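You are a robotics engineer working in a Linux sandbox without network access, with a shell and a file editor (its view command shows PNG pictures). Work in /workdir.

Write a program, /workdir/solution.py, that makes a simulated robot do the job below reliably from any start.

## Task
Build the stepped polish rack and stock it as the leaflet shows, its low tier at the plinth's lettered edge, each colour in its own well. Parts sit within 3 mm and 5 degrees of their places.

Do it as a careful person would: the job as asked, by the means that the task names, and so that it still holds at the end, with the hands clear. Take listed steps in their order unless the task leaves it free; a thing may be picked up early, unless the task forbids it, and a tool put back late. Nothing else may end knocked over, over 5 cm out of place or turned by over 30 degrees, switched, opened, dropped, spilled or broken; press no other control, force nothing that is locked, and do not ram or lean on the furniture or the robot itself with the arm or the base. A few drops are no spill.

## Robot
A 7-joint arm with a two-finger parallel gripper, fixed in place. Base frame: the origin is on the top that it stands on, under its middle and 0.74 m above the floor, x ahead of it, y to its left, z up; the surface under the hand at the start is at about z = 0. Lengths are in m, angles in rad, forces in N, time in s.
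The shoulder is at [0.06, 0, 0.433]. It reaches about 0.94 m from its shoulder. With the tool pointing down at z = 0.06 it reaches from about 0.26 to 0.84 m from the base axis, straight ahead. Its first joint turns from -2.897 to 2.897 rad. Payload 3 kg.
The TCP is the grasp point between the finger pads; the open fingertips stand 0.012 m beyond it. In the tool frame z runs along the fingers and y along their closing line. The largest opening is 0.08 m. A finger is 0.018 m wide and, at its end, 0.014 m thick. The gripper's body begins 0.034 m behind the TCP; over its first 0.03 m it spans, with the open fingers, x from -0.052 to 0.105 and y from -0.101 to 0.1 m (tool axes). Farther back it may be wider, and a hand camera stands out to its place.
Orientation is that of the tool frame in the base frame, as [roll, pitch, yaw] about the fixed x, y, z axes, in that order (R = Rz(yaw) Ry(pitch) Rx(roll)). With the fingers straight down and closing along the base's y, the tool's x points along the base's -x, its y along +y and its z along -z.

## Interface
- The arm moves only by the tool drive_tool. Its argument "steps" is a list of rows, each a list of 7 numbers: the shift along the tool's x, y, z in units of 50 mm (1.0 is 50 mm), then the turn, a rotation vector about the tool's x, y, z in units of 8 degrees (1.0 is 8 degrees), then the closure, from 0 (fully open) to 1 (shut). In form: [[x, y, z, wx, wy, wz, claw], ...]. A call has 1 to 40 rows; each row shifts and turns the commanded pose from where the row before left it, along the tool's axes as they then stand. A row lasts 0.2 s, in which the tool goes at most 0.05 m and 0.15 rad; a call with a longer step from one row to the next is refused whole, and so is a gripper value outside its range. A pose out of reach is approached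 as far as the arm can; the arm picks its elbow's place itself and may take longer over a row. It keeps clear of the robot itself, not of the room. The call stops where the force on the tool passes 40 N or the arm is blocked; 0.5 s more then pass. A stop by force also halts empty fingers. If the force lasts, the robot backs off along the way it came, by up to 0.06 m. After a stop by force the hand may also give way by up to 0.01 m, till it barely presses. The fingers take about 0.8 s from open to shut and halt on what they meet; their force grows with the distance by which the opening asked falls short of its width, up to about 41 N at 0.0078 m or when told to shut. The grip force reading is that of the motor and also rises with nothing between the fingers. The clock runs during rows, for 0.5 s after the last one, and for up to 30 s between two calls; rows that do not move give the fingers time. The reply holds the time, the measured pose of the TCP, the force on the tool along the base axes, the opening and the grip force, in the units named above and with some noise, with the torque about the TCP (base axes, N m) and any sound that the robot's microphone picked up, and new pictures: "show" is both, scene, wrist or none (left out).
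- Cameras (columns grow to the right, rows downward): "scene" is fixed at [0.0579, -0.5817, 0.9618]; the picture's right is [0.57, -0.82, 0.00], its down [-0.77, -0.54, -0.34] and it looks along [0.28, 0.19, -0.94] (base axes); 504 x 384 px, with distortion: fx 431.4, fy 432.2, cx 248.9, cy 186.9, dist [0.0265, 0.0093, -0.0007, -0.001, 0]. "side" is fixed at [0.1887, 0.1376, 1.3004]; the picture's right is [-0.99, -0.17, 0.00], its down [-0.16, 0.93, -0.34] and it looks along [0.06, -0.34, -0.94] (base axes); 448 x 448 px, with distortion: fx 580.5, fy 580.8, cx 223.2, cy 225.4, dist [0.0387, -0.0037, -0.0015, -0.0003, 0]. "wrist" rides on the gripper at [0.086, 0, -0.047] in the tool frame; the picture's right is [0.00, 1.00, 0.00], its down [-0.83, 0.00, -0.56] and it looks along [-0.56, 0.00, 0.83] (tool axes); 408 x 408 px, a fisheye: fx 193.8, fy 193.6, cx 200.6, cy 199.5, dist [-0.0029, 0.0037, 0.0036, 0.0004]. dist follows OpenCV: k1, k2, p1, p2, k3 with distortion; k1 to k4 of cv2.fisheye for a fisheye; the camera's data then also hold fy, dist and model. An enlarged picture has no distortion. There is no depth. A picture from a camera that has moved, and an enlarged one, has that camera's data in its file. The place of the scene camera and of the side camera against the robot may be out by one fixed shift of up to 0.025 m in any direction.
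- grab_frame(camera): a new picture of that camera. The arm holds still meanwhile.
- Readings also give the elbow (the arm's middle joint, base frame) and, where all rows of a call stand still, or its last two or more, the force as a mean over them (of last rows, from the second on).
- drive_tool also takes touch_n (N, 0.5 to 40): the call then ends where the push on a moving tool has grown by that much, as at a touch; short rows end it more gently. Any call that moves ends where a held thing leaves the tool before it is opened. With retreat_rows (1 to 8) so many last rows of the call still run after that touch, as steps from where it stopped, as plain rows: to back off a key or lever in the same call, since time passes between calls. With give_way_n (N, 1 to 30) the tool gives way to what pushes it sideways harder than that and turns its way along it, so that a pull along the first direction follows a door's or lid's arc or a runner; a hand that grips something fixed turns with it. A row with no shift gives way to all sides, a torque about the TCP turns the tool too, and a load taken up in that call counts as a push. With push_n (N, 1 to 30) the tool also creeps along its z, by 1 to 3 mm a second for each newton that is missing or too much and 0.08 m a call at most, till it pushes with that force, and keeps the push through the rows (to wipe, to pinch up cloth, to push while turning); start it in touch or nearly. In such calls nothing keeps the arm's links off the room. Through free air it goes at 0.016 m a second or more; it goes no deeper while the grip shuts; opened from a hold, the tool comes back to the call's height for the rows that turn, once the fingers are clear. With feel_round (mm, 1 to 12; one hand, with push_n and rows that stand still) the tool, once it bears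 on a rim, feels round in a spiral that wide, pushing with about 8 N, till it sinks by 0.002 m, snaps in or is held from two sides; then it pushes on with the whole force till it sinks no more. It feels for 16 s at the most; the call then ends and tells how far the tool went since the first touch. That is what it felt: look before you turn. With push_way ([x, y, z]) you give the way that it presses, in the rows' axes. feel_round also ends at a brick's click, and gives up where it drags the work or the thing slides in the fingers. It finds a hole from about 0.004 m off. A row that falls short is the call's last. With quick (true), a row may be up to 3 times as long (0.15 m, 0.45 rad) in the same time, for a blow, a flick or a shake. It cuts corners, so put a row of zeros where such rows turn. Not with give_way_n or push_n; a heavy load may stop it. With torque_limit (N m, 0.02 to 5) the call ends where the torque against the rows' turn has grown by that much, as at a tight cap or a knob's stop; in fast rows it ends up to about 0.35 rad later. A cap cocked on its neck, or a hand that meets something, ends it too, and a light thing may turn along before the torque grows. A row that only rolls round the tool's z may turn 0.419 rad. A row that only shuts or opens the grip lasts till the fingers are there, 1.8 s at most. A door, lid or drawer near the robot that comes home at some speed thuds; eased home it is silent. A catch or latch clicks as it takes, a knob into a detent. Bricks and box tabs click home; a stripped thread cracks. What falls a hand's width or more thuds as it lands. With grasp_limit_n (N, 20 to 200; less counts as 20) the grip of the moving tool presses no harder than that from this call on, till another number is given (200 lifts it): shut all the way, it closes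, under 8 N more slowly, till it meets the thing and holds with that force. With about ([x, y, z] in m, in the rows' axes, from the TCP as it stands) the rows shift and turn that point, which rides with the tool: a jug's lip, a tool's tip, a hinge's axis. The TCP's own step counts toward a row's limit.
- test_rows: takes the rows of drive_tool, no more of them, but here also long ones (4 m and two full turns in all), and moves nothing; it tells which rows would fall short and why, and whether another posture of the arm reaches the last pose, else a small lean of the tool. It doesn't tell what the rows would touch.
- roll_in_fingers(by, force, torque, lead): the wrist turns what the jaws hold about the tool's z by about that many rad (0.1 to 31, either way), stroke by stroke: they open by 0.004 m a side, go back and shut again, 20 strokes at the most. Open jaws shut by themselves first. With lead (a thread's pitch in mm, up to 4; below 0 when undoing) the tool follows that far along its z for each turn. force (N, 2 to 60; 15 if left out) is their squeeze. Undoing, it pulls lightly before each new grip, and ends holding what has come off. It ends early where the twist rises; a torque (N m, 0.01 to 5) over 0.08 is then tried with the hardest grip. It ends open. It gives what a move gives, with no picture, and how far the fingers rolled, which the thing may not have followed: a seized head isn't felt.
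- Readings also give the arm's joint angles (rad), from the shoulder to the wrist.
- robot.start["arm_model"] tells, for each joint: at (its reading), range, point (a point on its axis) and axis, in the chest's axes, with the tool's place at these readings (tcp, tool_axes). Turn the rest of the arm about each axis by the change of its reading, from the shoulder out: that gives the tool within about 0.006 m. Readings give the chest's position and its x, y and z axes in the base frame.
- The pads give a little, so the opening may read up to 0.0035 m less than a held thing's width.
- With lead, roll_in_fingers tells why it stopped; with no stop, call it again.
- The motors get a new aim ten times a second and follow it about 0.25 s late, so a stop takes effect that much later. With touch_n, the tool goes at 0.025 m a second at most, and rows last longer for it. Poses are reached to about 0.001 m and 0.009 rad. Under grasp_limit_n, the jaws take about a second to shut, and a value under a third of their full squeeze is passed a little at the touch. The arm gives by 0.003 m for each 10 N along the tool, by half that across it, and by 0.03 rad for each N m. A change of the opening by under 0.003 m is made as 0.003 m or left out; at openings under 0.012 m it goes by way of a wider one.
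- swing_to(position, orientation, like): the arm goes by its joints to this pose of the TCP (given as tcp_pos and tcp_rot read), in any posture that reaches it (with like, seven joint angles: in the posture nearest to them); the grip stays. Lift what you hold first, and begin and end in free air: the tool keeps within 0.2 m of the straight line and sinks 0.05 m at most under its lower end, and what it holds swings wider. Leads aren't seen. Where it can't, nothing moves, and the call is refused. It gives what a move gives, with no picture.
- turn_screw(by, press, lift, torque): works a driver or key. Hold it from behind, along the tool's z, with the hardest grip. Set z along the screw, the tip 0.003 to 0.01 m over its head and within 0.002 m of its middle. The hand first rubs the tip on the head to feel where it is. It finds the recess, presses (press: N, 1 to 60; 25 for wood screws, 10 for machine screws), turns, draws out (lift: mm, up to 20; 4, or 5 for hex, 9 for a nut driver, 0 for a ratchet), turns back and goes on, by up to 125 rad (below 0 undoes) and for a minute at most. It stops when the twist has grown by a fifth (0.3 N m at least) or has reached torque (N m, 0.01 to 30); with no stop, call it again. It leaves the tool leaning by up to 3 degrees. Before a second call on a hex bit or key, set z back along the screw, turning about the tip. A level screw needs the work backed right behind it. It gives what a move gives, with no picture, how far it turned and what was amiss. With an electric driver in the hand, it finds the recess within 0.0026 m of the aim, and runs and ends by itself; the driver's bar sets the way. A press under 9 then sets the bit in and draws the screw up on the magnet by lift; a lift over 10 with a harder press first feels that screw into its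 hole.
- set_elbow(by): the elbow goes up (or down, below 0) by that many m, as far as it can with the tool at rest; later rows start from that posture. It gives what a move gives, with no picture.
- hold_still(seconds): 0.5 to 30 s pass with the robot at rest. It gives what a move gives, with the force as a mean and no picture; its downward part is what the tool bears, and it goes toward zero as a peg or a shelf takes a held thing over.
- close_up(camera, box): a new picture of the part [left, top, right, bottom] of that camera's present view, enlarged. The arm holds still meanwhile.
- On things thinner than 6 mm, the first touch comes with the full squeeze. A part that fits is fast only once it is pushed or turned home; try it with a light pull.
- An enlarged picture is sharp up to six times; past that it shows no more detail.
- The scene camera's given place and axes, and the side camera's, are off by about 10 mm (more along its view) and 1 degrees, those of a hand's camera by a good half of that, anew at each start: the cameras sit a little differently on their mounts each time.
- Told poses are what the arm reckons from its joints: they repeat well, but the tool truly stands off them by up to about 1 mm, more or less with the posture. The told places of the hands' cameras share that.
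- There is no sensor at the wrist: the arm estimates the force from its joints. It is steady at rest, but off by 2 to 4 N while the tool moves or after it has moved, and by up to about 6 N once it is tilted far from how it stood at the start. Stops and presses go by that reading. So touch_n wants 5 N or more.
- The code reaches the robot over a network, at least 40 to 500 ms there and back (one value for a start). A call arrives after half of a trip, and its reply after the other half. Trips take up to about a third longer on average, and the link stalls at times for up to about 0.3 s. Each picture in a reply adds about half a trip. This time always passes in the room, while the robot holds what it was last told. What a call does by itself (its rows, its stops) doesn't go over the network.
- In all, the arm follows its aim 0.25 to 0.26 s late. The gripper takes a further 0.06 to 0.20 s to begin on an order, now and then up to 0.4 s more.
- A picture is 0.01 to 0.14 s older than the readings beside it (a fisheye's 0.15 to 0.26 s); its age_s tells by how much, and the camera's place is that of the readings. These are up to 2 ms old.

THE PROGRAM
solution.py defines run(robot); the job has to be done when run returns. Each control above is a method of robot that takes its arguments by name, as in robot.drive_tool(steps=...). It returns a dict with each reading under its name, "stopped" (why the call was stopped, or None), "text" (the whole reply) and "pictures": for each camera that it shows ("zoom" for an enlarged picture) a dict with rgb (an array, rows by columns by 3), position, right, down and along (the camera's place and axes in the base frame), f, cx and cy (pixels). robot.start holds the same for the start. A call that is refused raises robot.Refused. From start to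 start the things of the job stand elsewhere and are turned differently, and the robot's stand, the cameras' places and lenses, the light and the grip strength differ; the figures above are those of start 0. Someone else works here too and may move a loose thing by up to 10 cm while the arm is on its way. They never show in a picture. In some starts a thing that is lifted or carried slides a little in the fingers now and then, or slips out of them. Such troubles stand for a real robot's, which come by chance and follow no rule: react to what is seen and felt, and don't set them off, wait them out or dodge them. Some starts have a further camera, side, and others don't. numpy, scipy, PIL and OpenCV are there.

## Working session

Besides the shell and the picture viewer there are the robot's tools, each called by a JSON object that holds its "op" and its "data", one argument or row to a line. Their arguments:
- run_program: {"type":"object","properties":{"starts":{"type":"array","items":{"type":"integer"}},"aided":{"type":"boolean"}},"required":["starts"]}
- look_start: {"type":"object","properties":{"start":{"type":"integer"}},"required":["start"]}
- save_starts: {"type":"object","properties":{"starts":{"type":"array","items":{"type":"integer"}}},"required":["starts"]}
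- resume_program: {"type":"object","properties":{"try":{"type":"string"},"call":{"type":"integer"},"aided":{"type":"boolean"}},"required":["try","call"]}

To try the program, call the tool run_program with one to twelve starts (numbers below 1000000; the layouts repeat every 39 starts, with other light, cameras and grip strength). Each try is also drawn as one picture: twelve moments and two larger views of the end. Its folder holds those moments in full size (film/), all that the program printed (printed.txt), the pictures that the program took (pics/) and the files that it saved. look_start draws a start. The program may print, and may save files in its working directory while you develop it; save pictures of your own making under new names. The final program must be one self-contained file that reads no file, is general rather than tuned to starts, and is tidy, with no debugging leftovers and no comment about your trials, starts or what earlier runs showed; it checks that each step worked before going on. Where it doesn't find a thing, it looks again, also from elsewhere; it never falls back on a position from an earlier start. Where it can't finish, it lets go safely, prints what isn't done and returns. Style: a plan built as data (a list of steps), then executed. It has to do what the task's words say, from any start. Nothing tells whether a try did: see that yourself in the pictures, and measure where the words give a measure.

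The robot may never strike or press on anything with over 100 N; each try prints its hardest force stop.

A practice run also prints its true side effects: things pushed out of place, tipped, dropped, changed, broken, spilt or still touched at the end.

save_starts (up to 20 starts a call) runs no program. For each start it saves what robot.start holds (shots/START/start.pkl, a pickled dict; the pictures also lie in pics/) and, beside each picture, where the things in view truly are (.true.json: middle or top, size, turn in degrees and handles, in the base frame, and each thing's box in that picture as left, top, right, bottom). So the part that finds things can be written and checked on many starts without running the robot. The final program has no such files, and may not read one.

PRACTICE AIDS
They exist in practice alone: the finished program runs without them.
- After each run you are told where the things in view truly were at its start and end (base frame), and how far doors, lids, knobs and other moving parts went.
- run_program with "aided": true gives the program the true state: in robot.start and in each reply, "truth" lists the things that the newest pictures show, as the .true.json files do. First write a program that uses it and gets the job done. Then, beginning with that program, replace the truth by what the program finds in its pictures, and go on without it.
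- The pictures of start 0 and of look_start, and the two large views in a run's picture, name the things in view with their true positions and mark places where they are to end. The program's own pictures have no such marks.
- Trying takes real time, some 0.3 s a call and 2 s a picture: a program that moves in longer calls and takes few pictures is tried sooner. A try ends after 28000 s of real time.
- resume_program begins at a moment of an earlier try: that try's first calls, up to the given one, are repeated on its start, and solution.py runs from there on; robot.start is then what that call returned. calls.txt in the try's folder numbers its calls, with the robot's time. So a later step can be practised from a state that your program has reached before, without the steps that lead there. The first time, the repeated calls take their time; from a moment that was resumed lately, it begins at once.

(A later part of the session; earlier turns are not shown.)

```bash
cd /workdir; ls; ls dev src; wc -l src/*; cat src/k_job.py
```

```text
dev
pics
runs
shots
solution.py
src
start0
view
dev:
__pycache__
build.py
cal.pkl
calls.py
devsol.py
dims.py
dims2.py
dropsol.py
ed.py
lab.py
lg.sh
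mont.py
res.py
show.py
slid.py
src_022
src_023
src_024
st.py
t1.py
t10.py
t11.py
t12.py
t13.py
t14.py
t15.py
t16.py
t17.py
t18.py
t19.py
t2.py
t20.py
t21.py
t22.py
t23.py
t24.py
t25.py
t26.py
t27.py
t27b.py
t28.py
t29.py
t3.py
t30.py
t31.py
t32.py
t33.py
t34.py
t35.py
t36.py
t37.py
t38.py
t39.py
t4.py
t40.py
t41.py
t42.py
t43.py
t44.py
t45.py
t46.py
t47.py
t48.py
t49.py
t5.py
t50.py
t51.py
t52.py
t53.py
t54.py
t55.py
t56.py
t57.py
t58.py
t59.py
t6.py
t7.py
t8.py
t9.py
util.py
wrap.py
x0.py

src:
a_geometry.py
b_shapes.py
c_vision.py
d_finding.py
e_arm.py
f_control.py
g_plan.py
h_bench.py
i_routes.py
j_scout.py
k_job.py
   116 src/a_geometry.py
   254 src/b_shapes.py
   287 src/c_vision.py
   137 src/d_finding.py
   207 src/e_arm.py
   107 src/f_control.py
   193 src/g_plan.py
   256 src/h_bench.py
   204 src/i_routes.py
   227 src/j_scout.py
   333 src/k_job.py
  2321 total


# ---------------------------------------------------------------- the job

TOUCH = 7
ALWAYS = True  # DEV
ATTEMPTS, ROUNDS = 6, 6
NEAREST = 0.255
PECKS = [(0, 0), (0, 0), (0.7, 0), (-0.7, 0), (0, 0.7), (0, -0.7)]
SLIPS = ([(drop, 0, 0, twist) for twist in (0, -4, 4, -8, 8, -13, 13) for drop in (0, 3, 7, 12, 18, 24)]
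         + [(0, stray, 0, 0) for stray in (-6, 6, -12, 12)] + [(0, 0, roll, 0) for roll in (-5, 5, -10, 10)])
SETTING_DOWN = [(0, [0 * EZ, 0.025 * EZ, 0.045 * EZ])]


class Job(Scout):
    """Carries out the steps of the plan."""

    def __init__(self, robot):
        super().__init__(robot)
        self.step = self.taken = None

    # ---- handling one part

    def take(self, kind, transfer):
        arm, bench, part, grasp = self.arm, self.bench, transfer.part, transfer.grasp
        part.pose = transfer.take.pose
        arm.set_fingers(grasp.opening)
        self.travel(along(transfer.take.way, part.pose @ grasp.pose)[-1], transfer.take.joints)
        views = arm.look(carry(part.pose, kind.marks), 0.08)
        if not bench.confirm(part, views):
            raise Trouble("the part is not where it was")
        bench.review(views[:1], part)
        if bench.missing():
            bench.discover(views, part.place, 0.25, sure=0.6)
        route = along(transfer.take.way, part.pose @ grasp.pose)
        if bench.room(part).hand_gap(hand(grasp.opening), route[0]) < -MM:
            raise Trouble("the part has shifted")
        arm.move(backed_off(route[0]))
        if not (arm.drive(backed_off(route[0], 0.007), stride=0.005, touch_n=TOUCH) and arm.drive(route[0], stride=0.002, touch_n=TOUCH)):
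            arm.move(backed_off(arm.pose, MM))
        if gap(arm.goal, route[0])[0] > grasp.spare + 0.5 * MM:
            bench.balks.append(route[0])
            raise Trouble("the fingers met something")
        arm.set_fingers(0)
        if not max(grasp.width - 0.006, 0.0007) < arm.opening < grasp.width + 0.003:
            bench.balks.append(route[0])
            arm.set_fingers(grasp.opening)
            raise Trouble("the fingers did not close on the part")
        bench.pick_up(part)
        self.taken = grasp.settled.pose @ shift(*offset(route[0], arm.goal)[:3] * (1, 0, 1))
        self.grasp, arm.holding = replace(grasp.settled, pose=self.taken), arm.opening
        arm.move(route[1], stride=0.006)
        arm.move(route[2])

    def measure_grip(self, kind, points=()):
        """Finds how the part sits in the fingers, however it has slid; gives the views, which also cover the points.
        The pads centre the part, so what it seems to lie off their middle goes into the camera's calibration."""
        arm, bench, part = self.arm, self.bench, self.bench.held
        views = arm.look([*carry(arm.pose @ inverse(self.grasp.pose), kind.marks), *points])
        tool, rolls = views[0].tool, self.grasp.rolls
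        play, loose = np.maximum(kind.play, 3 * rolls), (1, 0, 1, kind is RAILS, 1, rolls)

        def slip_of(pose):
            return offset(np.eye(4), inverse(tool) @ pose @ self.taken)

        def fitted(pose, reaches):
            body = Body(part.shape if rolls else part.shape.close, tool @ nudge(slip_of(pose) * loose) @ inverse(self.taken))
            fit([Freedom([body], tool, spread((2, 0.7, 2.5), play))], views, bench.bodies, reaches)
            return body

        best, merit = None, -1.0
        for drop, stray, *angles in SLIPS:
            doubt = 0.004 * drop + 0.015 * abs(stray) + sum((0.2 + 0.005 * abs(angle)) / ease for angle, ease in zip(angles, play) if angle)
            if 0.9 - doubt > merit:
                slipped = shift(*drop * MM * downhill(tool)) @ tool @ shift(stray * MM) @ turn(np.r_[angles, 0] * DEG)
                body = fitted(slipped @ inverse(self.grasp.pose), (4, 2.5, 1.5, 1))
                best, merit = max((best, merit), (body, body.support - doubt), key=lambda pair: pair[1])
        body = fitted(best.pose, (2.5, 1.5, 1, 0.7))
        aside = slip_of(body.pose)[1]
        arm.mount.pose = shift(x=-aside * (body.support > 0.7)) @ arm.mount.pose
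        part.pose, part.support = shift(*-aside * tool[:3, 1]) @ body.pose, body.support
        self.grasp.pose = inverse(part.pose) @ tool
        return views

    def lower(self, goal, clearance):
        """Brings the tool over a goal and down till the part touches, or the hand nearly does;
        tells how far short of the goal it stays."""
        arm, room, bare = self.arm, self.bench.room(), hand(self.arm.opening)
        over = shift(z=clearance) @ goal
        arm.move(shift(z=max(0, arm.goal[2, 3] - over[2, 3])) @ over, over, stride=0.008)
        ends = [shift(z=z) @ goal for z in np.arange(-0.006, clearance, 0.5 * MM)]
        arm.drive(next((end for end in ends if room.hand_gap(bare, end) > 0.7 * MM), over), stride=0.003, touch_n=TOUCH)
        return arm.pose[2, 3] - goal[2, 3]

    def let_go(self):
        """Opens the fingers and draws them back; the part counts as lost till it is seen again."""
        self.arm.set_fingers(self.grasp.opening)
        self.give_up_part(lingers=True)
        self.arm.move(backed_off(self.arm.goal), stride=0.01)

    def give_up_part(self, lingers):
        bench = self.bench
        bench.held.pose = self.arm.pose @ inverse(self.grasp.pose)
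        bench.lose(bench.held, lingers)
        bench.held = None

    def peck(self, kind, mouths, locate):
        """Lowers the held part into the holes with these mouths; locate gives its pose there from fresh views."""
        arm, waiting = self.arm, self.arm.goal
        for aside in PECKS:
            seat = locate(self.measure_grip(kind, mouths))
            short = self.lower(seat @ shift(*np.array(aside) * MM) @ self.grasp.pose, kind.depth + 0.005)
            if self.is_in(kind, seat, short):
                return arm.move(shift(z=0.7 * MM) @ arm.goal)
            arm.move(shift(z=waiting[2, 3] - arm.goal[2, 3]) @ arm.goal, waiting, stride=0.008)
        self.grasp.rough = True
        raise Trouble("the part does not go in")

    def is_in(self, kind, seat, short):
        """Whether the lowered part is in its holes. Unless it touched at just their depth, it may have turned in the
        fingers instead, and a look has to tell. Where the hand had to stop high, it may still fall a little."""
        touched = bool(self.arm.stopped)
        allowed = 3 * MM if touched else 0.6 * kind.depth
        if short > allowed or (touched and abs(short) < 1.5 * MM and not ALWAYS):
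            return short < allowed
        self.measure_grip(kind)
        off = carry(self.bench.held.pose, kind.marks) - carry(seat, kind.marks)
        say("   is_in", touched, "%.1f" % (short * 1000), off[0] * 1000, off[-1] * 1000)
        return np.abs(off[:, :2]).max() < 3 * MM and -3 * MM < off[:, 2].min() and off[:, 2].max() < allowed

    def set_down(self, kind, leg):
        bench, part = self.bench, self.bench.held
        resting = Body(part.shape, leg.pose, part.colour, astray=kind is not RAILS or leg.pose[2, 2] < 0.9)

        def locate(views):
            holder = resting.holders[0]
            fit([upright(holder, (1, 1, 0.3), (0.05, 0.05, 0.4))], views, [part], (2.5, 1.5, 1, 0.7))
            return holder.pose

        self.travel(along(leg.way, leg.pose @ self.grasp.pose)[-1], leg.joints)
        if resting.holders:
            self.peck(kind, carry(leg.pose, kind.marks) - 0.015 * EZ, locate)
        else:
            self.measure_grip(kind)
            self.lower(leg.pose @ self.grasp.pose, 0.012)
        self.let_go()
        bench.loose.append(resting)

    def insert(self, step, leg):
        arm, bench, kind, part = self.arm, self.bench, step.kind, self.bench.held
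        twin = inverse(bench.seat(step)) @ leg.pose

        def locate(views):
            bench.measure_rack(views, step.hosts, part)
            if bench.rack_lost:
                raise Trouble("the rack is not where it was")
            return bench.seat(step) @ twin

        self.travel(along(leg.way, leg.pose @ self.grasp.pose)[-1], leg.joints)
        self.peck(kind, [carry(bench.built[host].pose, point) + kind.depth * EZ for host, point, _ in step.mates], locate)
        if kind is TIERS:
            self.draw_outward()
        release = arm.goal
        self.let_go()
        for _ in range(3):
            if self.check_seat(step, part).lean < 3.5 * DEG or kind is not RAILS or self.grasp.rolls:
                break
            self.straighten(release)

    def check_seat(self, step, part):
        """Looks from just above whether the part that was let go is in its seat; gives it as it shows there."""
        arm, bench = self.arm, self.bench
        arm.move(shift(z=0.02) @ arm.goal)
        aslant = shift(*-0.03 * bench.built["plinth"].pose[:3, 1]) @ arm.goal
        passed = follow(arm.joints, between(arm.goal, aslant, 0.01))
        if step.kind is RAILS and passed is not None and bench.room().gap_along(passed, self.solids()) > 0.008:
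            arm.move(aslant)
        views = arm.look(carry(part.pose, step.kind.marks) if step.kind is RAILS else ())
        bench.measure_rack(views, step.hosts, part)
        seated = self.note_seated(step, views)
        if not seated:
            bench.built.pop(step.name, None)
            bench.shaken = True
            raise Trouble("the part does not sit right")
        return seated

    def straighten(self, release):
        """Pinches a part that leans in its seat upright, from the pose in which it was let go."""
        arm = self.arm
        arm.move(shift(z=0.02) @ backed_off(release), backed_off(release))
        if arm.drive(shift(z=MM) @ release, stride=0.004, touch_n=TOUCH):
            arm.set_fingers(0)
            arm.set_fingers(self.grasp.opening)
        arm.move(backed_off(arm.goal), stride=0.01)

    def draw_outward(self):
        """Slides the rack a little away from the robot, by the tier in the hand, if it is too near to be stocked."""
        arm, bench = self.arm, self.bench
        plinth, start = bench.built["plinth"], arm.goal
        outward, back = (bench.held.place - SHOULDER) * (1, 1, 0), plinth.pose[:3, 1]
        way = shift(*back * min(NEAREST - np.linalg.norm(outward), bench.leeway))
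        others = bench.room(*bench.built.values()).things
        if (way[:3, 3] @ unit(outward) > 0.008 and unit(outward) @ back > 0.7
                and others.gap_to(PLINTH.body, way @ plinth.pose) > 0.005):
            arm.drive(way @ start, stride=0.004, touch_n=3 * TOUCH)
            moved = (arm.goal - start)[:3, 3]
            bench.leeway -= np.linalg.norm(moved)
            bench.place_rack(shift(*moved) @ plinth.pose)

    # ---- working through the plan

    def stages(self, step, part):
        """The poses that a step's part may be brought to, in groups with their ways there: its seat, then places to
        set it down. These are on the plinth for a side, and otherwise where other parts have been."""
        bench, kind, shape = self.bench, step.kind, step.kind.shape
        others = [b for b in bench.bodies + bench.fixtures if b is not part and b.shape is not shape.holder]
        stages = [([bench.seat(step)], ways_in(step, bench.seat(step)))]
        for stances in kind.stances:
            spots = [b.pose for b in bench.vacated if b.shape is (RAIL if kind is RAILS and len(stages) == 1 else TIER)]
            if kind is SIDES:
                spots = [bench.built["plinth"].pose @ shift(x, 0, PLINTH_TOP) for x in (0, -0.02, 0.02)]
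            poses = [spot @ shape.lowered(stance @ shift(*-shape.middle)) for spot in spots for stance in stances]
            things = Solids([(b.pose, b.shape.solids) for b in others])
            stages.append(([pose for pose in poses if things.gap_to(shape.body, shift(z=0.005) @ pose) > 0.003], SETTING_DOWN))
        return stages

    def put(self, step, leg):
        return self.set_down(step.kind, leg) if leg.way is SETTING_DOWN[0][1] else self.insert(step, leg)

    def go_on_with_held(self, step):
        """Fits the part that is still in the hand, or else sets it down."""
        kind, room = step.kind, self.bench.room()
        for poses, ways in self.stages(step, self.bench.held)[self.grasp.rough:]:
            options = legs(kind, self.grasp, [pose @ twin for pose in poses for twin in kind.twins], ways, room, SLACK)
            leg = best_leg(options, self.grasp, room, self.arm.joints)
            if leg:
                return self.put(step, leg)
        raise Impasse("there is no place for the part")

    def attempt(self, step):
        """Brings the step's part a stage further: into the rack, or to where it can be taken better."""
        bench, kind = self.bench, step.kind
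        if not bench.built:
            self.find_front(self.survey())
        if bench.rack_lost:
            self.search_rack()
        if bench.held:
            return self.go_on_with_held(step)
        if step.sort in bench.missing():
            return self.search(step)
        if bench.shaken:
            return self.inspect()
        parts = [b for b in bench.loose if (b.shape, b.colour) == step.sort]
        for group in [[b] for b in parts if b.astray] + [[b for b in parts if not b.astray]]:
            rooms = {part: bench.room(part) for part in group}
            transfer = rooms and next_transfer(kind, rooms, self.stages(step, group[0]), self.arm.joints)
            if transfer:
                self.take(kind, transfer)
                return self.put(step, transfer.put)
        for part in parts:
            if part.astray:
                bench.doubt(part)
                raise Absence("there is no way to take the part as it seems to lie")
        raise Impasse("there is no way to take the part")

    def recover(self):
        """Takes the hand back if it met trouble close to something, and notes a part that it has lost."""
        try:
            if roominess(self.bench.room(), self.solids(), self.arm.goal) < 0.012:
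                self.arm.drive(backed_off(self.arm.goal, 0.03), stride=0.01, touch_n=2 * TOUCH)
        except Trouble as trouble:
            print(trouble)
        if self.bench.held and self.arm.holding is None:
            self.give_up_part(lingers=False)
            self.bench.shaken = True

    def persist(self, name, action, done):
        """Repeats an action till its aim is reached or it has met too much trouble."""
        troubles = 0
        for _ in range(3 * ATTEMPTS):
            if done() or troubles >= ATTEMPTS:
                break
            try:
                action()
            except Trouble as trouble:
                print(f"{name}: {trouble}")
                troubles += trouble.weight
                self.recover()

    def empty_hand(self):
        """Sets a held part down on a resting place, or else lowers it till it touches and lets go."""
        arm = self.arm
        self.grasp.rough = True
        try:
            self.go_on_with_held(self.step)
        except Trouble:
            if arm.holding is None:
                raise
            arm.drive(shift(z=-self.solids().underside(arm.goal)) @ arm.goal, stride=0.005, touch_n=TOUCH)
            self.let_go()

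    def perform(self, step):
        self.step = step
        self.persist(step.name, lambda: self.attempt(step), lambda: step not in self.ready())
        self.persist(step.name, self.empty_hand, lambda: not self.bench.held)

    def withdraw(self):
        """Lifts the hand well clear of everything."""
        arm = self.arm
        arm.drive(rises(self.bench.room(), self.solids(), arm.goal, arm.joints)[:4][-1][0])

    def left_to_do(self):
        return [step for step in PLAN if step.name not in self.bench.built]

    def ready(self):
        return [step for step in self.left_to_do() if all(name in self.bench.built for name in step.needs)]


def run(robot):
    job = Job(robot)
    for count in range(ROUNDS):
        open_steps = job.left_to_do()
        for step in open_steps:
            job.perform(step)
        if count and job.left_to_do() == open_steps:
            break
        if not job.left_to_do():
            job.bench.shaken = True
            job.persist("last look", job.inspect, lambda: not job.bench.shaken)
        if not job.left_to_do():
            break
    job.withdraw()
    print("Not done: " + ", ".join(step.name for step in job.left_to_do()) if job.left_to_do() else "The rack is built and stocked.")
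```

```bash
cd /workdir; cat src/g_plan.py src/h_bench.py
```

```text
# ---------------------------------------------------------------- ways to hold the parts

@dataclass(eq=False)
class Grasp:
    """The tool's pose in a part's axes, the width it holds, the opening it comes with, what speaks against it, whether
    it is too rough to fit the part with, how far short it may be taken, whether the part may roll in it, and the
    pose that it settles into once the part is lifted, if that is another."""
    pose: np.ndarray
    width: float
    opening: float
    cost: float
    rough: bool = False
    spare: float = 4.5 * MM
    rolls: bool = False
    settles: np.ndarray = None

    @property
    def settled(self):
        return self if self.settles is None else replace(self, pose=self.settles, settles=None)


@dataclass(eq=False)
class Pinch:
    """Points by which a part can be pinched however it lies: the direction across the part there (along it if it is
    round), its width, and how far past such a point the fingertips should reach and have to."""
    points: list
    axis: np.ndarray
    width: float
    bites: tuple
    round: bool = False


@dataclass(eq=False)
class Kind:
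    """How one kind of part is handled: its usual grasps, its pinches, the turns that leave it alike, the ways to set it
    down in groups that are each a move further from being fitted, how deep it goes in, where it waits over its seat,
    its points that are worth a close look, how far (degrees) it tends to turn between the pads, and the leans at which
    it can stay in its seat."""
    shape: Shape
    grasps: list
    pinches: list
    twins: list
    stances: list
    depth: float
    hover: tuple
    marks: list
    play: tuple
    wobble: tuple = (0,)


def spins(count, *rests):
    return [turn(EZ * 2 * math.pi * k / count) @ rest for k in range(count) for rest in rests or [np.eye(4)]]


def leaning(place, azimuth, pitch=0, roll=0):
    return aim(place, azimuth * DEG, pitch * DEG, roll * DEG)


def downhill(tool):
    """The steepest way down in the plane of the pads."""
    return unit(tool[2, 1] * tool[:3, 1] - EZ)


def backed_off(tool, distance=0.032):
    """The tool drawn back as steeply as its pads allow, or along its fingers if these lean far."""
    onward = downhill(tool) if tool[:3, 2] @ downhill(tool) > math.cos(41 * DEG) else tool[:3, 2]
    return shift(*-distance * onward) @ tool


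def biting(point, closing, pitch, bite):
    """The tool that closes along a direction and comes down on a point, with its lowest fingertips that far past it."""
    up = unit(EZ - closing[2] * closing)
    tool = np.eye(4)
    tool[:3, :3] = np.c_[np.cross(up, closing), closing, -up] @ turn(EY * pitch * DEG)[:3, :3]
    tip = 0.012 * tool[:3, 2]
    return shift(*point - tip + (tip @ up - (carry(tool, fingertips(0)) @ up).min() - bite) * up) @ tool


def improvised(kind, pose):
    """Grasps made up for a part as it lies."""
    own, floor = Solids([(pose, kind.shape.solids)]), kind.shape.underside(pose) - 0.3 * MM
    for pinch in kind.pinches:
        axis, opening, (ample, least) = pose[:3, :3] @ pinch.axis, min(pinch.width + 0.011, WIDEST), np.array(pinch.bites) * MM
        bare = hand(opening)
        closings = [turn(axis * roll * DEG)[:3, :3] @ unit(np.cross(EZ, axis)) for roll in (0, 12, -12, 24, -24)] if pinch.round else [axis]
        closings = [sign * c for c in closings for sign in (1, -1) if abs(axis[2] if pinch.round else c[2]) < 0.7]
        for point, closing, pitch in itertools.product(carry(pose, pinch.points), closings, (0, 14, -14, 29, -28, -33, 37, 45)):
            lowest = carry(biting(point, closing, pitch, 0), fingertips(opening))[:, 2].min()
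            deepest = min(ample, (lowest - floor) / math.sqrt(1 - closing[2] ** 2))
            for bite in np.arange(deepest, least, -max(1.5 * MM, (ample - least) / 3)):
                tool = biting(point, closing, pitch, bite)
                lever = np.linalg.norm((point - carry(pose, kind.shape.middle))[:2])
                cost = 9 + (pitch / 30) ** 2 + 8 * closing[2] ** 2 + 20 * lever + 4 * ((ample - bite) / (ample - least)) ** 2
                if all(own.gap_to(bare, backed_off(tool, distance)) > 0.5 * MM for distance in (0, 0.008)):
                    yield Grasp(inverse(pose) @ tool, pinch.width, opening, cost, kind in (TIERS, BOTTLES), bite - least, kind is RAILS)


def side_grasps():
    return [Grasp(leaning((0, 0.034, 0.088), azimuth, pitch), 2 * SIDE_HALF, 0.024, cost + (pitch / 25) ** 2)
            for azimuth, cost in ((-90, 0), (90, 1.5)) for pitch in (0, 10, -10, 20, -20, 30, -30)]


def tier_grasps():
    across = [Grasp(biting(x * MM * EX, closing, pitch, -MM), 2 * TIER_Y, 0.053, (x / 30) ** 2 + (pitch / 15) ** 2)
              for x in (0, 20, -20, 40, -40) for closing in (-EY, EY) for pitch in (0, 12, -12, 25)]
    by_wells = [Grasp(leaning((0, WELL_Y, TIER_TOP - (8.5 - abs(pitch) / 8) * MM), azimuth, pitch) @ shift(z=-0.012),
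                      0.067, 0.076, 4 + (pitch / 30) ** 2, abs(pitch) > 10)
                for azimuth in (-90, 90) for pitch in (0, 8, -8, -15, -20, -25, -30)]
    return across + by_wells


def rail_grasps():
    """A rail that is taken aslant turns nearly into line with the pads."""
    def pose(x, pitch, roll, reach):
        return leaning((x * MM, 0, BAR_HEIGHT), 0, pitch, roll) @ shift(z=-reach * MM)

    return [Grasp(pose(x, pitch, roll, reach), 2 * BAR_RADIUS, 0.014, (x / 15) ** 2 + (pitch / 8) ** 2 + (roll / 5) ** 2 + reach / 8,
                  settles=pose(x, pitch, 2 * np.sign(roll), reach))
            for x in range(-30, 46, 15) for pitch in (0, 12, -12) for roll in (0, 5, -5, 10, -10) for reach in (0, 4, 7.5)]


def bottle_grasps():
    return [Grasp(leaning((0, 0, 0.057), 0, pitch), 2 * CAP_RADIUS, 0.025, (pitch / 30) ** 2, pitch < -12) for pitch in (0, 15, -10, 30, -25)]


SIDES = Kind(
    SIDE, side_grasps(),
    [Pinch([(0, y * MM, z * MM) for y, z in ((45, 90), (0, 55), (-55, 20), (10, 14), (60, 40))], EX, 2 * SIDE_HALF, (14, 0)),
     Pinch([(0, STEP_RUN, 0.085)], EY, STEP_RUN, (4.7, 0)),
     Pinch([(0, y, STEP_TOPS[1] / 2) for y in (0.014, -0.014)], EZ, STEP_TOPS[1], (4.7, 0)),
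     Pinch([(0, -0.036, STEP_TOPS[0] / 2)], EZ, STEP_TOPS[0], (4.7, 0))],
    spins(1), [spins(4), spins(12, *SIDE.falls)], SLOT_DEPTH, (0.03, 0, 0.025), [pin_foot(0), pin_foot(1)], (0.03, 2.5, 0.1))
TIERS = Kind(
    TIER, tier_grasps(),
    [Pinch([(x * MM, 0, TIER_TOP / 2) for x in (0, 35, -35, 60, -60, 85, -85)], EY, 2 * TIER_Y, (6.5, -3)),
     Pinch([(x * MM, y * MM, TIER_TOP / 2) for x in (23, -23, 80, -80) for y in (10, -10)], EZ, TIER_TOP, (12, -2))],
    spins(1), [spins(2), spins(4, turn(EY * math.pi / 2), turn(-EY * math.pi / 2)), spins(2, *TIER.falls)],
    PIN_HEIGHT, (0, -0.01, 0.04), [(x, 0, TIER_TOP) for x in (-0.075, 0.075)], (0.5, 2.5, 0.5))
RAILS = Kind(
    RAIL, rail_grasps(),
    [Pinch([(x * MM, 0, BAR_HEIGHT) for x in (0, 25, -25, 45, -45)], EX, 2 * BAR_RADIUS, (9, 1.2), True),
     Pinch([(x, 0, z) for x in (-LEG_X, LEG_X) for z in (0.017, 0.019, 0.021)], EX, 2 * BAR_RADIUS, (7, 1.2))],
    spins(2), [spins(1), spins(12, *RAIL.falls)], LEG_DEPTH, (0, 0.01, 0.022), [(x, 0, 0.028) for x in (-LEG_X, LEG_X)], (2.5, 0.7, 0.3), (0, -5, 5))
BOTTLES = Kind(
    BOTTLE, bottle_grasps(),
    [Pinch([(0, 0, 0.05)], EZ, 2 * CAP_RADIUS, (12, 3), True), Pinch([(0, 0, 0.02)], EZ, 2 * BOTTLE_RADIUS, (10, 3), True)],
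    spins(24), [spins(1), spins(12, BOTTLE.rests[1])], WELL_DEPTH, (0, 0, 0.025), [(0, 0, 0.03)], (0.3, 0.6, 0.3))


# ---------------------------------------------------------------- the plan

@dataclass(eq=False)
class Step:
    """A part to be fitted. Each mate names a host, a point of the host, and the point of the part that goes there."""
    name: str
    kind: Kind
    mates: list
    colour: str = ""

    @property
    def sort(self):
        return self.kind.shape, self.colour

    @property
    def hosts(self):
        return list(dict.fromkeys(host for host, _, _ in self.mates))

    @property
    def needs(self):
        """The steps that must be done first; among the rails and among the bottles the order is free."""
        return [step.name for step in PLAN[:PLAN.index(self)] if step.kind is not self.kind or self.kind in (SIDES, TIERS)]


TIER_NAMES = ["low tier", "middle tier", "top tier"]
SIDE_PLACES = {"left side": -SIDE_X, "right side": SIDE_X}
COLOURS = [["red", "orange", "yellow"], ["green", "teal", "blue"], ["purple", "pink", "black"]]

PLAN = (
    [Step(name, SIDES, [("plinth", (x, y, PLINTH_TOP - SLOT_DEPTH), (0, y, 0)) for y in (-0.06, 0.06)])
     for name, x in SIDE_PLACES.items()]
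    + [Step(tier, TIERS, [(side, pin_foot(k), (x, 0, 0)) for side, x in SIDE_PLACES.items()])
       for k, tier in enumerate(TIER_NAMES)]
    + [Step(f"rail of the {tier}", RAILS, [(tier, (x, LEG_Y, TIER_TOP - LEG_DEPTH), (x, 0, 0)) for x in (-LEG_X, LEG_X)])
       for tier in TIER_NAMES]
    + [Step(f"{colour} bottle", BOTTLES, [(tier, (x, WELL_Y, TIER_TOP - WELL_DEPTH), (0, 0, 0))], colour)
       for tier, row in zip(TIER_NAMES, COLOURS) for x, colour in zip((-WELL_X, 0, WELL_X), row)]
)

HOMES = {"plinth": np.zeros(3)}
for planned in PLAN:
    HOMES[planned.name] = np.mean([HOMES[host] + point - np.array(own) for host, point, own in planned.mates], 0)


# ---------------------------------------------------------------- what is known of the work place

# For each shape: how many there are, the least score in a sweep and the least support of a fit.
STOCK = {PLINTH: (1, 0.4, 0.7), LEAFLET: (1, 0.3, 0.7), TIER: (3, 0.55, 0.62), SIDE: (2, 0.65, 0.5), RAIL: (3, 0.85, 0.33),
         BOTTLE: (1, 0.5, 0.45)}
UNSEEN = Body(Shape("unseen", [slab(1, 1, (0, 0.15))]), np.eye(4))
SORTS = [(shape, "") for shape in STOCK if shape is not BOTTLE] + [(BOTTLE, colour) for row in COLOURS for colour in row]


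class Bench:
    """The things that have been seen: loose ones, the one in hand, and by name those that make up the rack."""

    def __init__(self):
        self.loose, self.held, self.built = [], None, {}
        self.fixtures, self.vacated, self.balks, self.phantoms, self.ghosts = [], [], [], [], []
        self.last_seen = {}
        self.rack_lost, self.shaken, self.leeway = False, False, 0.04
        self.white = np.full(3, 170.0)
        self.ground = [np.array([0.39, 0.0, 0.0])]

    @property
    def bodies(self):
        return self.loose + list(self.built.values())

    def all_of(self, shape, colour=""):
        return [b for b in self.bodies + [self.held] if b and b.shape is shape and b.colour == colour]

    def missing(self):
        return [sort for sort in SORTS if len(self.all_of(*sort)) < STOCK[sort[0]][0]]

    def room(self, *without):
        self.ghosts = [b for b in self.ghosts if (b.shape, b.colour) in self.missing()]
        return Room([b for b in self.bodies + self.fixtures + self.ghosts if b not in without], self.ground, self.balks)

    def lose(self, body, lingers=True):
        """Forgets where a thing is. Till it is found again the arm keeps off its last place, if it may linger there."""
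        self.last_seen[body.shape, body.colour] = body.place
        self.ghosts = [b for b in self.ghosts if (b.shape, b.colour) in self.missing()] + [replace(body)] * lingers
        self.loose = [b for b in self.loose if b is not body]
        self.built = {name: b for name, b in self.built.items() if b is not body}

    def doubt(self, body):
        """Forgets a thing that may have been an illusion; the same is not believed a third time."""
        self.phantoms.append(body)
        self.lose(body)

    def pick_up(self, part):
        self.loose.remove(part)
        self.held = part
        self.fixtures += part.holders
        if part.pose[2, 2] > 0.99 and not part.astray:
            self.vacated.append(Body(part.shape, part.pose))

    # ---- the rack

    def seat(self, step):
        """Where a step's part belongs, going by its hosts."""
        targets = np.array([carry(self.built[host].pose, point) for host, point, _ in step.mates])
        own = np.array([point for _, _, point in step.mates])
        yaw = yaw_of(self.built[step.hosts[0]].pose)
        if len(own) > 1:
            yaw = math.atan2(*(targets[1] - targets[0])[1::-1]) - math.atan2(*(own[1] - own[0])[1::-1])
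        return level(*targets.mean(0), yaw) @ shift(*-own.mean(0))

    def seated(self, step, views):
        """The step's part if the views show it in its seat, where it may lean within its play; or None."""
        seat, kind = self.seat(step), step.kind
        mouth = shift(z=kind.depth / 2)
        scene = [b for b in self.bodies if b is not self.built.get(step.name)]
        tried = [Body(kind.shape, seat @ mouth @ turn(EX * lean * DEG) @ inverse(mouth), step.colour) for lean in kind.wobble]
        for body in tried:
            fit([Freedom([body], body.pose @ mouth, spread((1, 0.8, 0.7), (2.5, 1.5, 1)))], views, scene, (3, 2, 1.5, 1, 0.7))
        part = max(tried, key=lambda body: body.support)
        off = np.linalg.norm(offset(seat @ mouth, part.pose @ mouth)[:3] * (1, 1, 0.6))
        say("   seated?", step.name, offset(seat, part.pose) * 1000, "%.2f %.0f" % (part.support, part.evidence))
        there = part.support > (0.55 if kind is RAILS else 0.45) and off < 2.5 * MM and part.lean < (4 + max(kind.wobble)) * DEG
        return part if there and (not step.colour or colour_share(part, views, scene, self.white) > 0.1) else None

    def half_seated(self, step, views):
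        """Bodies that the views may show caught on their way into the seat, by one end or by both."""
        seat, kind = self.seat(step), step.kind
        slopes = circle(kind.depth / 2 / kind.shape.corners[:, :2].max(), 0, 4)
        catches = [shift(z=kind.depth)] + [shift(z=kind.depth / 2) @ turn(slope) for slope in slopes]
        bodies = [Body(kind.shape, seat @ catch, step.colour, astray=True) for catch in catches]
        views = [view.unexplained(self.bodies) for view in views]
        for body in bodies:
            fit([upright(body, 3, 4)], views, self.bodies, (5, 4, 2.5, 1.5, 1))
        return bodies

    def place_rack(self, pose):
        for name, body in self.built.items():
            body.pose = level(*pose[:2, 3], 0, yaw_of(pose)) @ shift(*HOMES[name])

    def fit_rack(self, views, leeway, reaches):
        """Fits the rack as one piece; tells what share of its edges then show, or one half if too few should."""
        plinth, rack = self.built["plinth"], [b for b in self.built.values() if b.shape in (PLINTH, SIDE, TIER)]
        self.place_rack(plinth.pose)
        freedom = Freedom(rack, plinth.pose, spread((leeway, leeway, 0.6), (0.03, 0.03, leeway / 3)))
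        fit([freedom], views, self.bodies, reaches)
        for name, body in self.built.items():
            body.pose = plinth.pose @ shift(*HOMES[name])
        return (10 + sum(b.support * b.evidence for b in rack)) / (20 + sum(b.evidence for b in rack))

    def measure_rack(self, views, hosts=(), part=None):
        """Finds the rack near its known place, past a part in front of it, and the hosts within their play;
        notes if it is not there."""
        views = [view.screened(part.pose, part.shape) if part else view for view in views]
        before = self.built["plinth"].pose
        share = self.fit_rack(views, 1, (2.5, 1.5, 1))
        if share < 0.65:
            near = self.built["plinth"].pose
            wider = self.fit_rack(views, 5, (8, 6, 4, 2.5, 1.5, 1))
            if wider > max(share + 0.1, 0.55):
                share = wider
            else:
                self.place_rack(near)
        say("   rack share %.2f of %.0f" % (share, sum(b.evidence for b in self.built.values() if b.shape in (PLINTH, SIDE, TIER))))
        self.rack_lost = share < 0.45
        if self.rack_lost:
            self.place_rack(before)
        elif hosts:
            fit([upright(self.built[name], (0.5, 0.5, 0.2), (0.1, 0.1, 0.3)) for name in hosts], views, self.bodies, (1.5, 1, 0.7, 0.7))

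    def find_rack(self, views):
        """Looks for the rack, as far as it is built, all round its last place."""
        self.measure_rack(views)
        if self.rack_lost:
            before = self.built["plinth"].pose
            whole = Shape("rack", [solid + HOMES[name] for name, b in self.built.items() for solid in b.shape.screens])
            for name, body in self.built.items():
                whole.include(body.shape, HOMES[name])
            for pose, _ in Chart(wide(views), before[:3, 3], 0.2, self.white).sweep(whole, np.eye(4), "", 4):
                self.place_rack(min((pose @ end for end in spins(2)), key=lambda pose: gap(before, pose)[1]))
                self.measure_rack(views)
                if not self.rack_lost:
                    self.ground += list(carry(self.built["plinth"].pose, PLINTH.corners))
                    return
            self.place_rack(before)

    # ---- loose things

    def settle(self, shape, colour, pose, views):
        """The body that fits the views best near a pose, on the top or on a tray."""
        scene = [b for b in self.bodies if np.linalg.norm(b.place - pose[:3, 3]) < 0.3]
        ends = spins(2) if shape is TIER else [shift(x) for x in (0, -0.006, 0.006)] if shape is RAIL else spins(1)
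        floors = [TRAY_FLOOR] if shape is RAIL and pose[2, 2] > 0.9 else [0, TRAY_FLOOR]
        tried = [Body(shape, shape.lowered(pose, floor) @ end, colour) for floor in floors for end in ends]
        for body in tried:
            fit([upright(body, (4, 4, 0.3), (0.05, 0.05, 3))], views, scene + body.holders, (5, 4, 2.5, 1.5, 1))
        return max(tried, key=lambda body: body.support)

    def refitted(self, part, shape, views, reaches):
        """A copy of a loose part, fitted afresh to the views."""
        scene = [b for b in self.bodies if b is not part] + part.holders
        floors = [0, TRAY_FLOOR] if part.shape is BOTTLE and not part.views else [part.shape.underside(part.pose)]
        leeway = (4, 3) if part.views else ((4, 4, 0.5), (0.1, 0.1, 3))
        strays = (0, -0.006, 0.006, -0.012, 0.012) if shape is RAIL.close else (0,)
        tried = [Body(shape, shape.lowered(part.pose, floor) @ shift(stray), part.colour) for floor in floors for stray in strays]
        for body in tried:
            fit([upright(body, *leeway)], views + list(part.views), scene, reaches)
            judge(body, views, scene + [body])
        return max(tried, key=lambda body: body.support - 10 * np.linalg.norm((body.place - part.place)[:2]))

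    def confirm(self, part, views):
        """Fits a part to near views; tells whether it is there, and forgets it if not."""
        body = self.refitted(part, part.shape.close, views, (6, 4, 2.5, 1.5, 1, 0.7))
        others = [b for b in self.bodies if b is not part]
        there = body.support > 0.4 and (not part.colour or colour_share(body, views, others, self.white) > 0.1)
        say("   confirm", (body.place - part.place) * 1000, "%.2f" % body.support, part.colour and "%.2f" % colour_share(body, views, others, self.white))
        if there:
            part.pose = body.pose
        else:
            self.doubt(part)
        return there

    def review(self, views, but=None):
        """Checks the loose things near the camera and forgets those that the views show to be gone."""
        for part in [b for b in self.loose if b.shape is not LEAFLET and b is not but]:
            if min(np.linalg.norm((part.place - view.pose[:3, 3])[:2]) for view in views) < 0.2:
                body = self.refitted(part, part.shape, views, (4, 2.5, 1.5))
                say("   review", part.shape.name, part.colour, (body.place - part.place) * 1000, "%.2f %.0f" % (body.support, body.evidence))
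                if body.support < 0.25 and body.evidence > 0.3 * len(part.shape.samples):
                    self.lose(part)

    def admit(self, body, views, least_support):
        """Takes a body for a missing thing, if it is a good likeness and nothing else is known to be there."""
        disproved = sum(b.shape is body.shape and np.linalg.norm(b.place - body.place) < 0.008 for b in self.phantoms) > 1
        averted = body.shape is LEAFLET and unit(body.pose[:2, 1]) @ body.pose[:2, 3] < 0.3
        if (body.support > least_support and (body.shape, body.colour) in self.missing() and not disproved and not averted
                and not overlap(body, self.bodies) and (not body.colour or colour_share(body, views, self.bodies, self.white) > 0.15)):
            self.loose.append(body)

    def discover(self, views, centre, reach, sorts=SORTS, sure=0.0):
        """Adds the missing things that the views show resting in their usual way within reach of a centre."""
        sorts = [sort for sort in self.missing() if sort in sorts]
        chart = Chart(wide(views), centre, reach, self.white, 0.27 if (LEAFLET, "") in sorts else 0.14)
        for shape, colour in sorts:
            count, least_score, least_support = STOCK[shape]
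            found = [(score, self.settle(shape, colour, pose, views)) for rest in shape.rests
                     for pose, score in chart.sweep(shape, rest, colour, count + 1) if score > 0.75 * least_score]
            for score, body in sorted(found, key=lambda pair: -pair[0] - pair[1].support):
                self.admit(body, views, max(least_support + max(0, least_score - score), sure))

    def rummage(self, views, centre, reach, sort):
        """Bodies of a sort that the views may show within reach of a centre, however they lie or lean; the likeliest first."""
        (shape, colour), clue = sort, sort[0].clue
        scene = [b for b in self.bodies if np.linalg.norm((b.place - centre)[:2]) < reach + 0.15]
        solids = Solids([(b.pose, b.shape.screens) for b in scene])
        top = max([0.06] + [carry(b.pose, b.shape.corners)[:, 2].max() + 0.02 for b in scene if b.shape in (TIER, SIDE)])
        views = [view.unexplained(scene) for view in views]
        chart = Chart(wide(views), centre, reach, self.white, 0.11, scene)
        guesses = [guess for lean in clue.leans for floor in np.arange(-0.004, top, 0.012 if clue is shape else 0.008)
                   for guess in chart.sweep(clue, clue.lowered(lean @ shift(*-clue.middle), floor), colour, 2)]

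        def plausible(body, leeway):
            depth = min(shape.underside(body.pose), solids.gap_to(Solids([(np.eye(4), shape.screens)]), body.pose))
            return -leeway < depth < 0.016 + leeway and not overlap(body, scene)

        bodies, begun = [], []
        for pose, score in sorted(guesses, key=lambda guess: -guess[1]):
            ends = carry(pose, clue.corners)
            if len(bodies) > 160 or any(np.linalg.norm(ends - other, axis=1).max() < 0.012 for other in begun):
                continue
            begun.append(ends)
            for body in (Body(shape, pose @ setting, colour, astray=True) for setting in shape.settings):
                if plausible(body, 0.012):
                    fit([upright(body, 5, 8)], views, scene, (6, 5, 4, 2.5, 1.5, 1))
                    bodies.append(body)
                    body.rank, body.score = len(begun), score  # DEV
        return sorted((body for body in bodies if plausible(body, 0.005)), key=lambda body: -body.merit)

    def add_landmarks(self, view):
        """Adds the plinth and the tiers that one view shows, however far off the camera's told pose is."""
        chart = Chart([view], view.pose[:3, 3], 0.42, self.white)
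        for shape, floor in ((PLINTH, 0), (TIER, TRAY_FLOOR)):
            count, least_score, least_support = STOCK[shape]
            for pose, score in chart.sweep(shape, np.eye(4), "", count):
                body = Body(shape, shift(z=floor) @ pose)
                if score > least_score and (shape, "") in self.missing() and not overlap(body, self.bodies):
                    trial = Body(shape, body.pose)
                    fit([upright(trial, (10, 10, 12), (1, 1, 3))], [view], (), (6, 4, 2.5, 1.5, 1))
                    if trial.support > least_support:
                        self.loose.append(body)

    def calibrate(self, views, mount, reaches):
        """Finds how the camera sits on the hand from the plinth and the tiers, and what white looks like."""
        marks = [b for b in self.bodies if b.shape in (PLINTH, TIER)]
        for body in marks:
            body.pose = level(*body.pose[:2, 3], 0 if body.shape is PLINTH else TRAY_FLOOR, yaw_of(body.pose))
        fit([upright(b, (20, 20, 0.3 if b.shape is PLINTH else 2), (0.05, 0.05, 5)) for b in marks], views, self.bodies, reaches, mount)
        spots = [carry(b.pose, (x, y, TIER_TOP)) for b in self.all_of(TIER) for x in (-0.07, -0.0235, 0.0235, 0.07) for y in (-0.006, 0.006)]
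        if spots:
            shown = [view.colours(view.pixels(np.array(spots)))[view.sees(np.array(spots), self.bodies)] for view in views]
            self.white = np.median(np.vstack(shown + [self.white]), 0)
```

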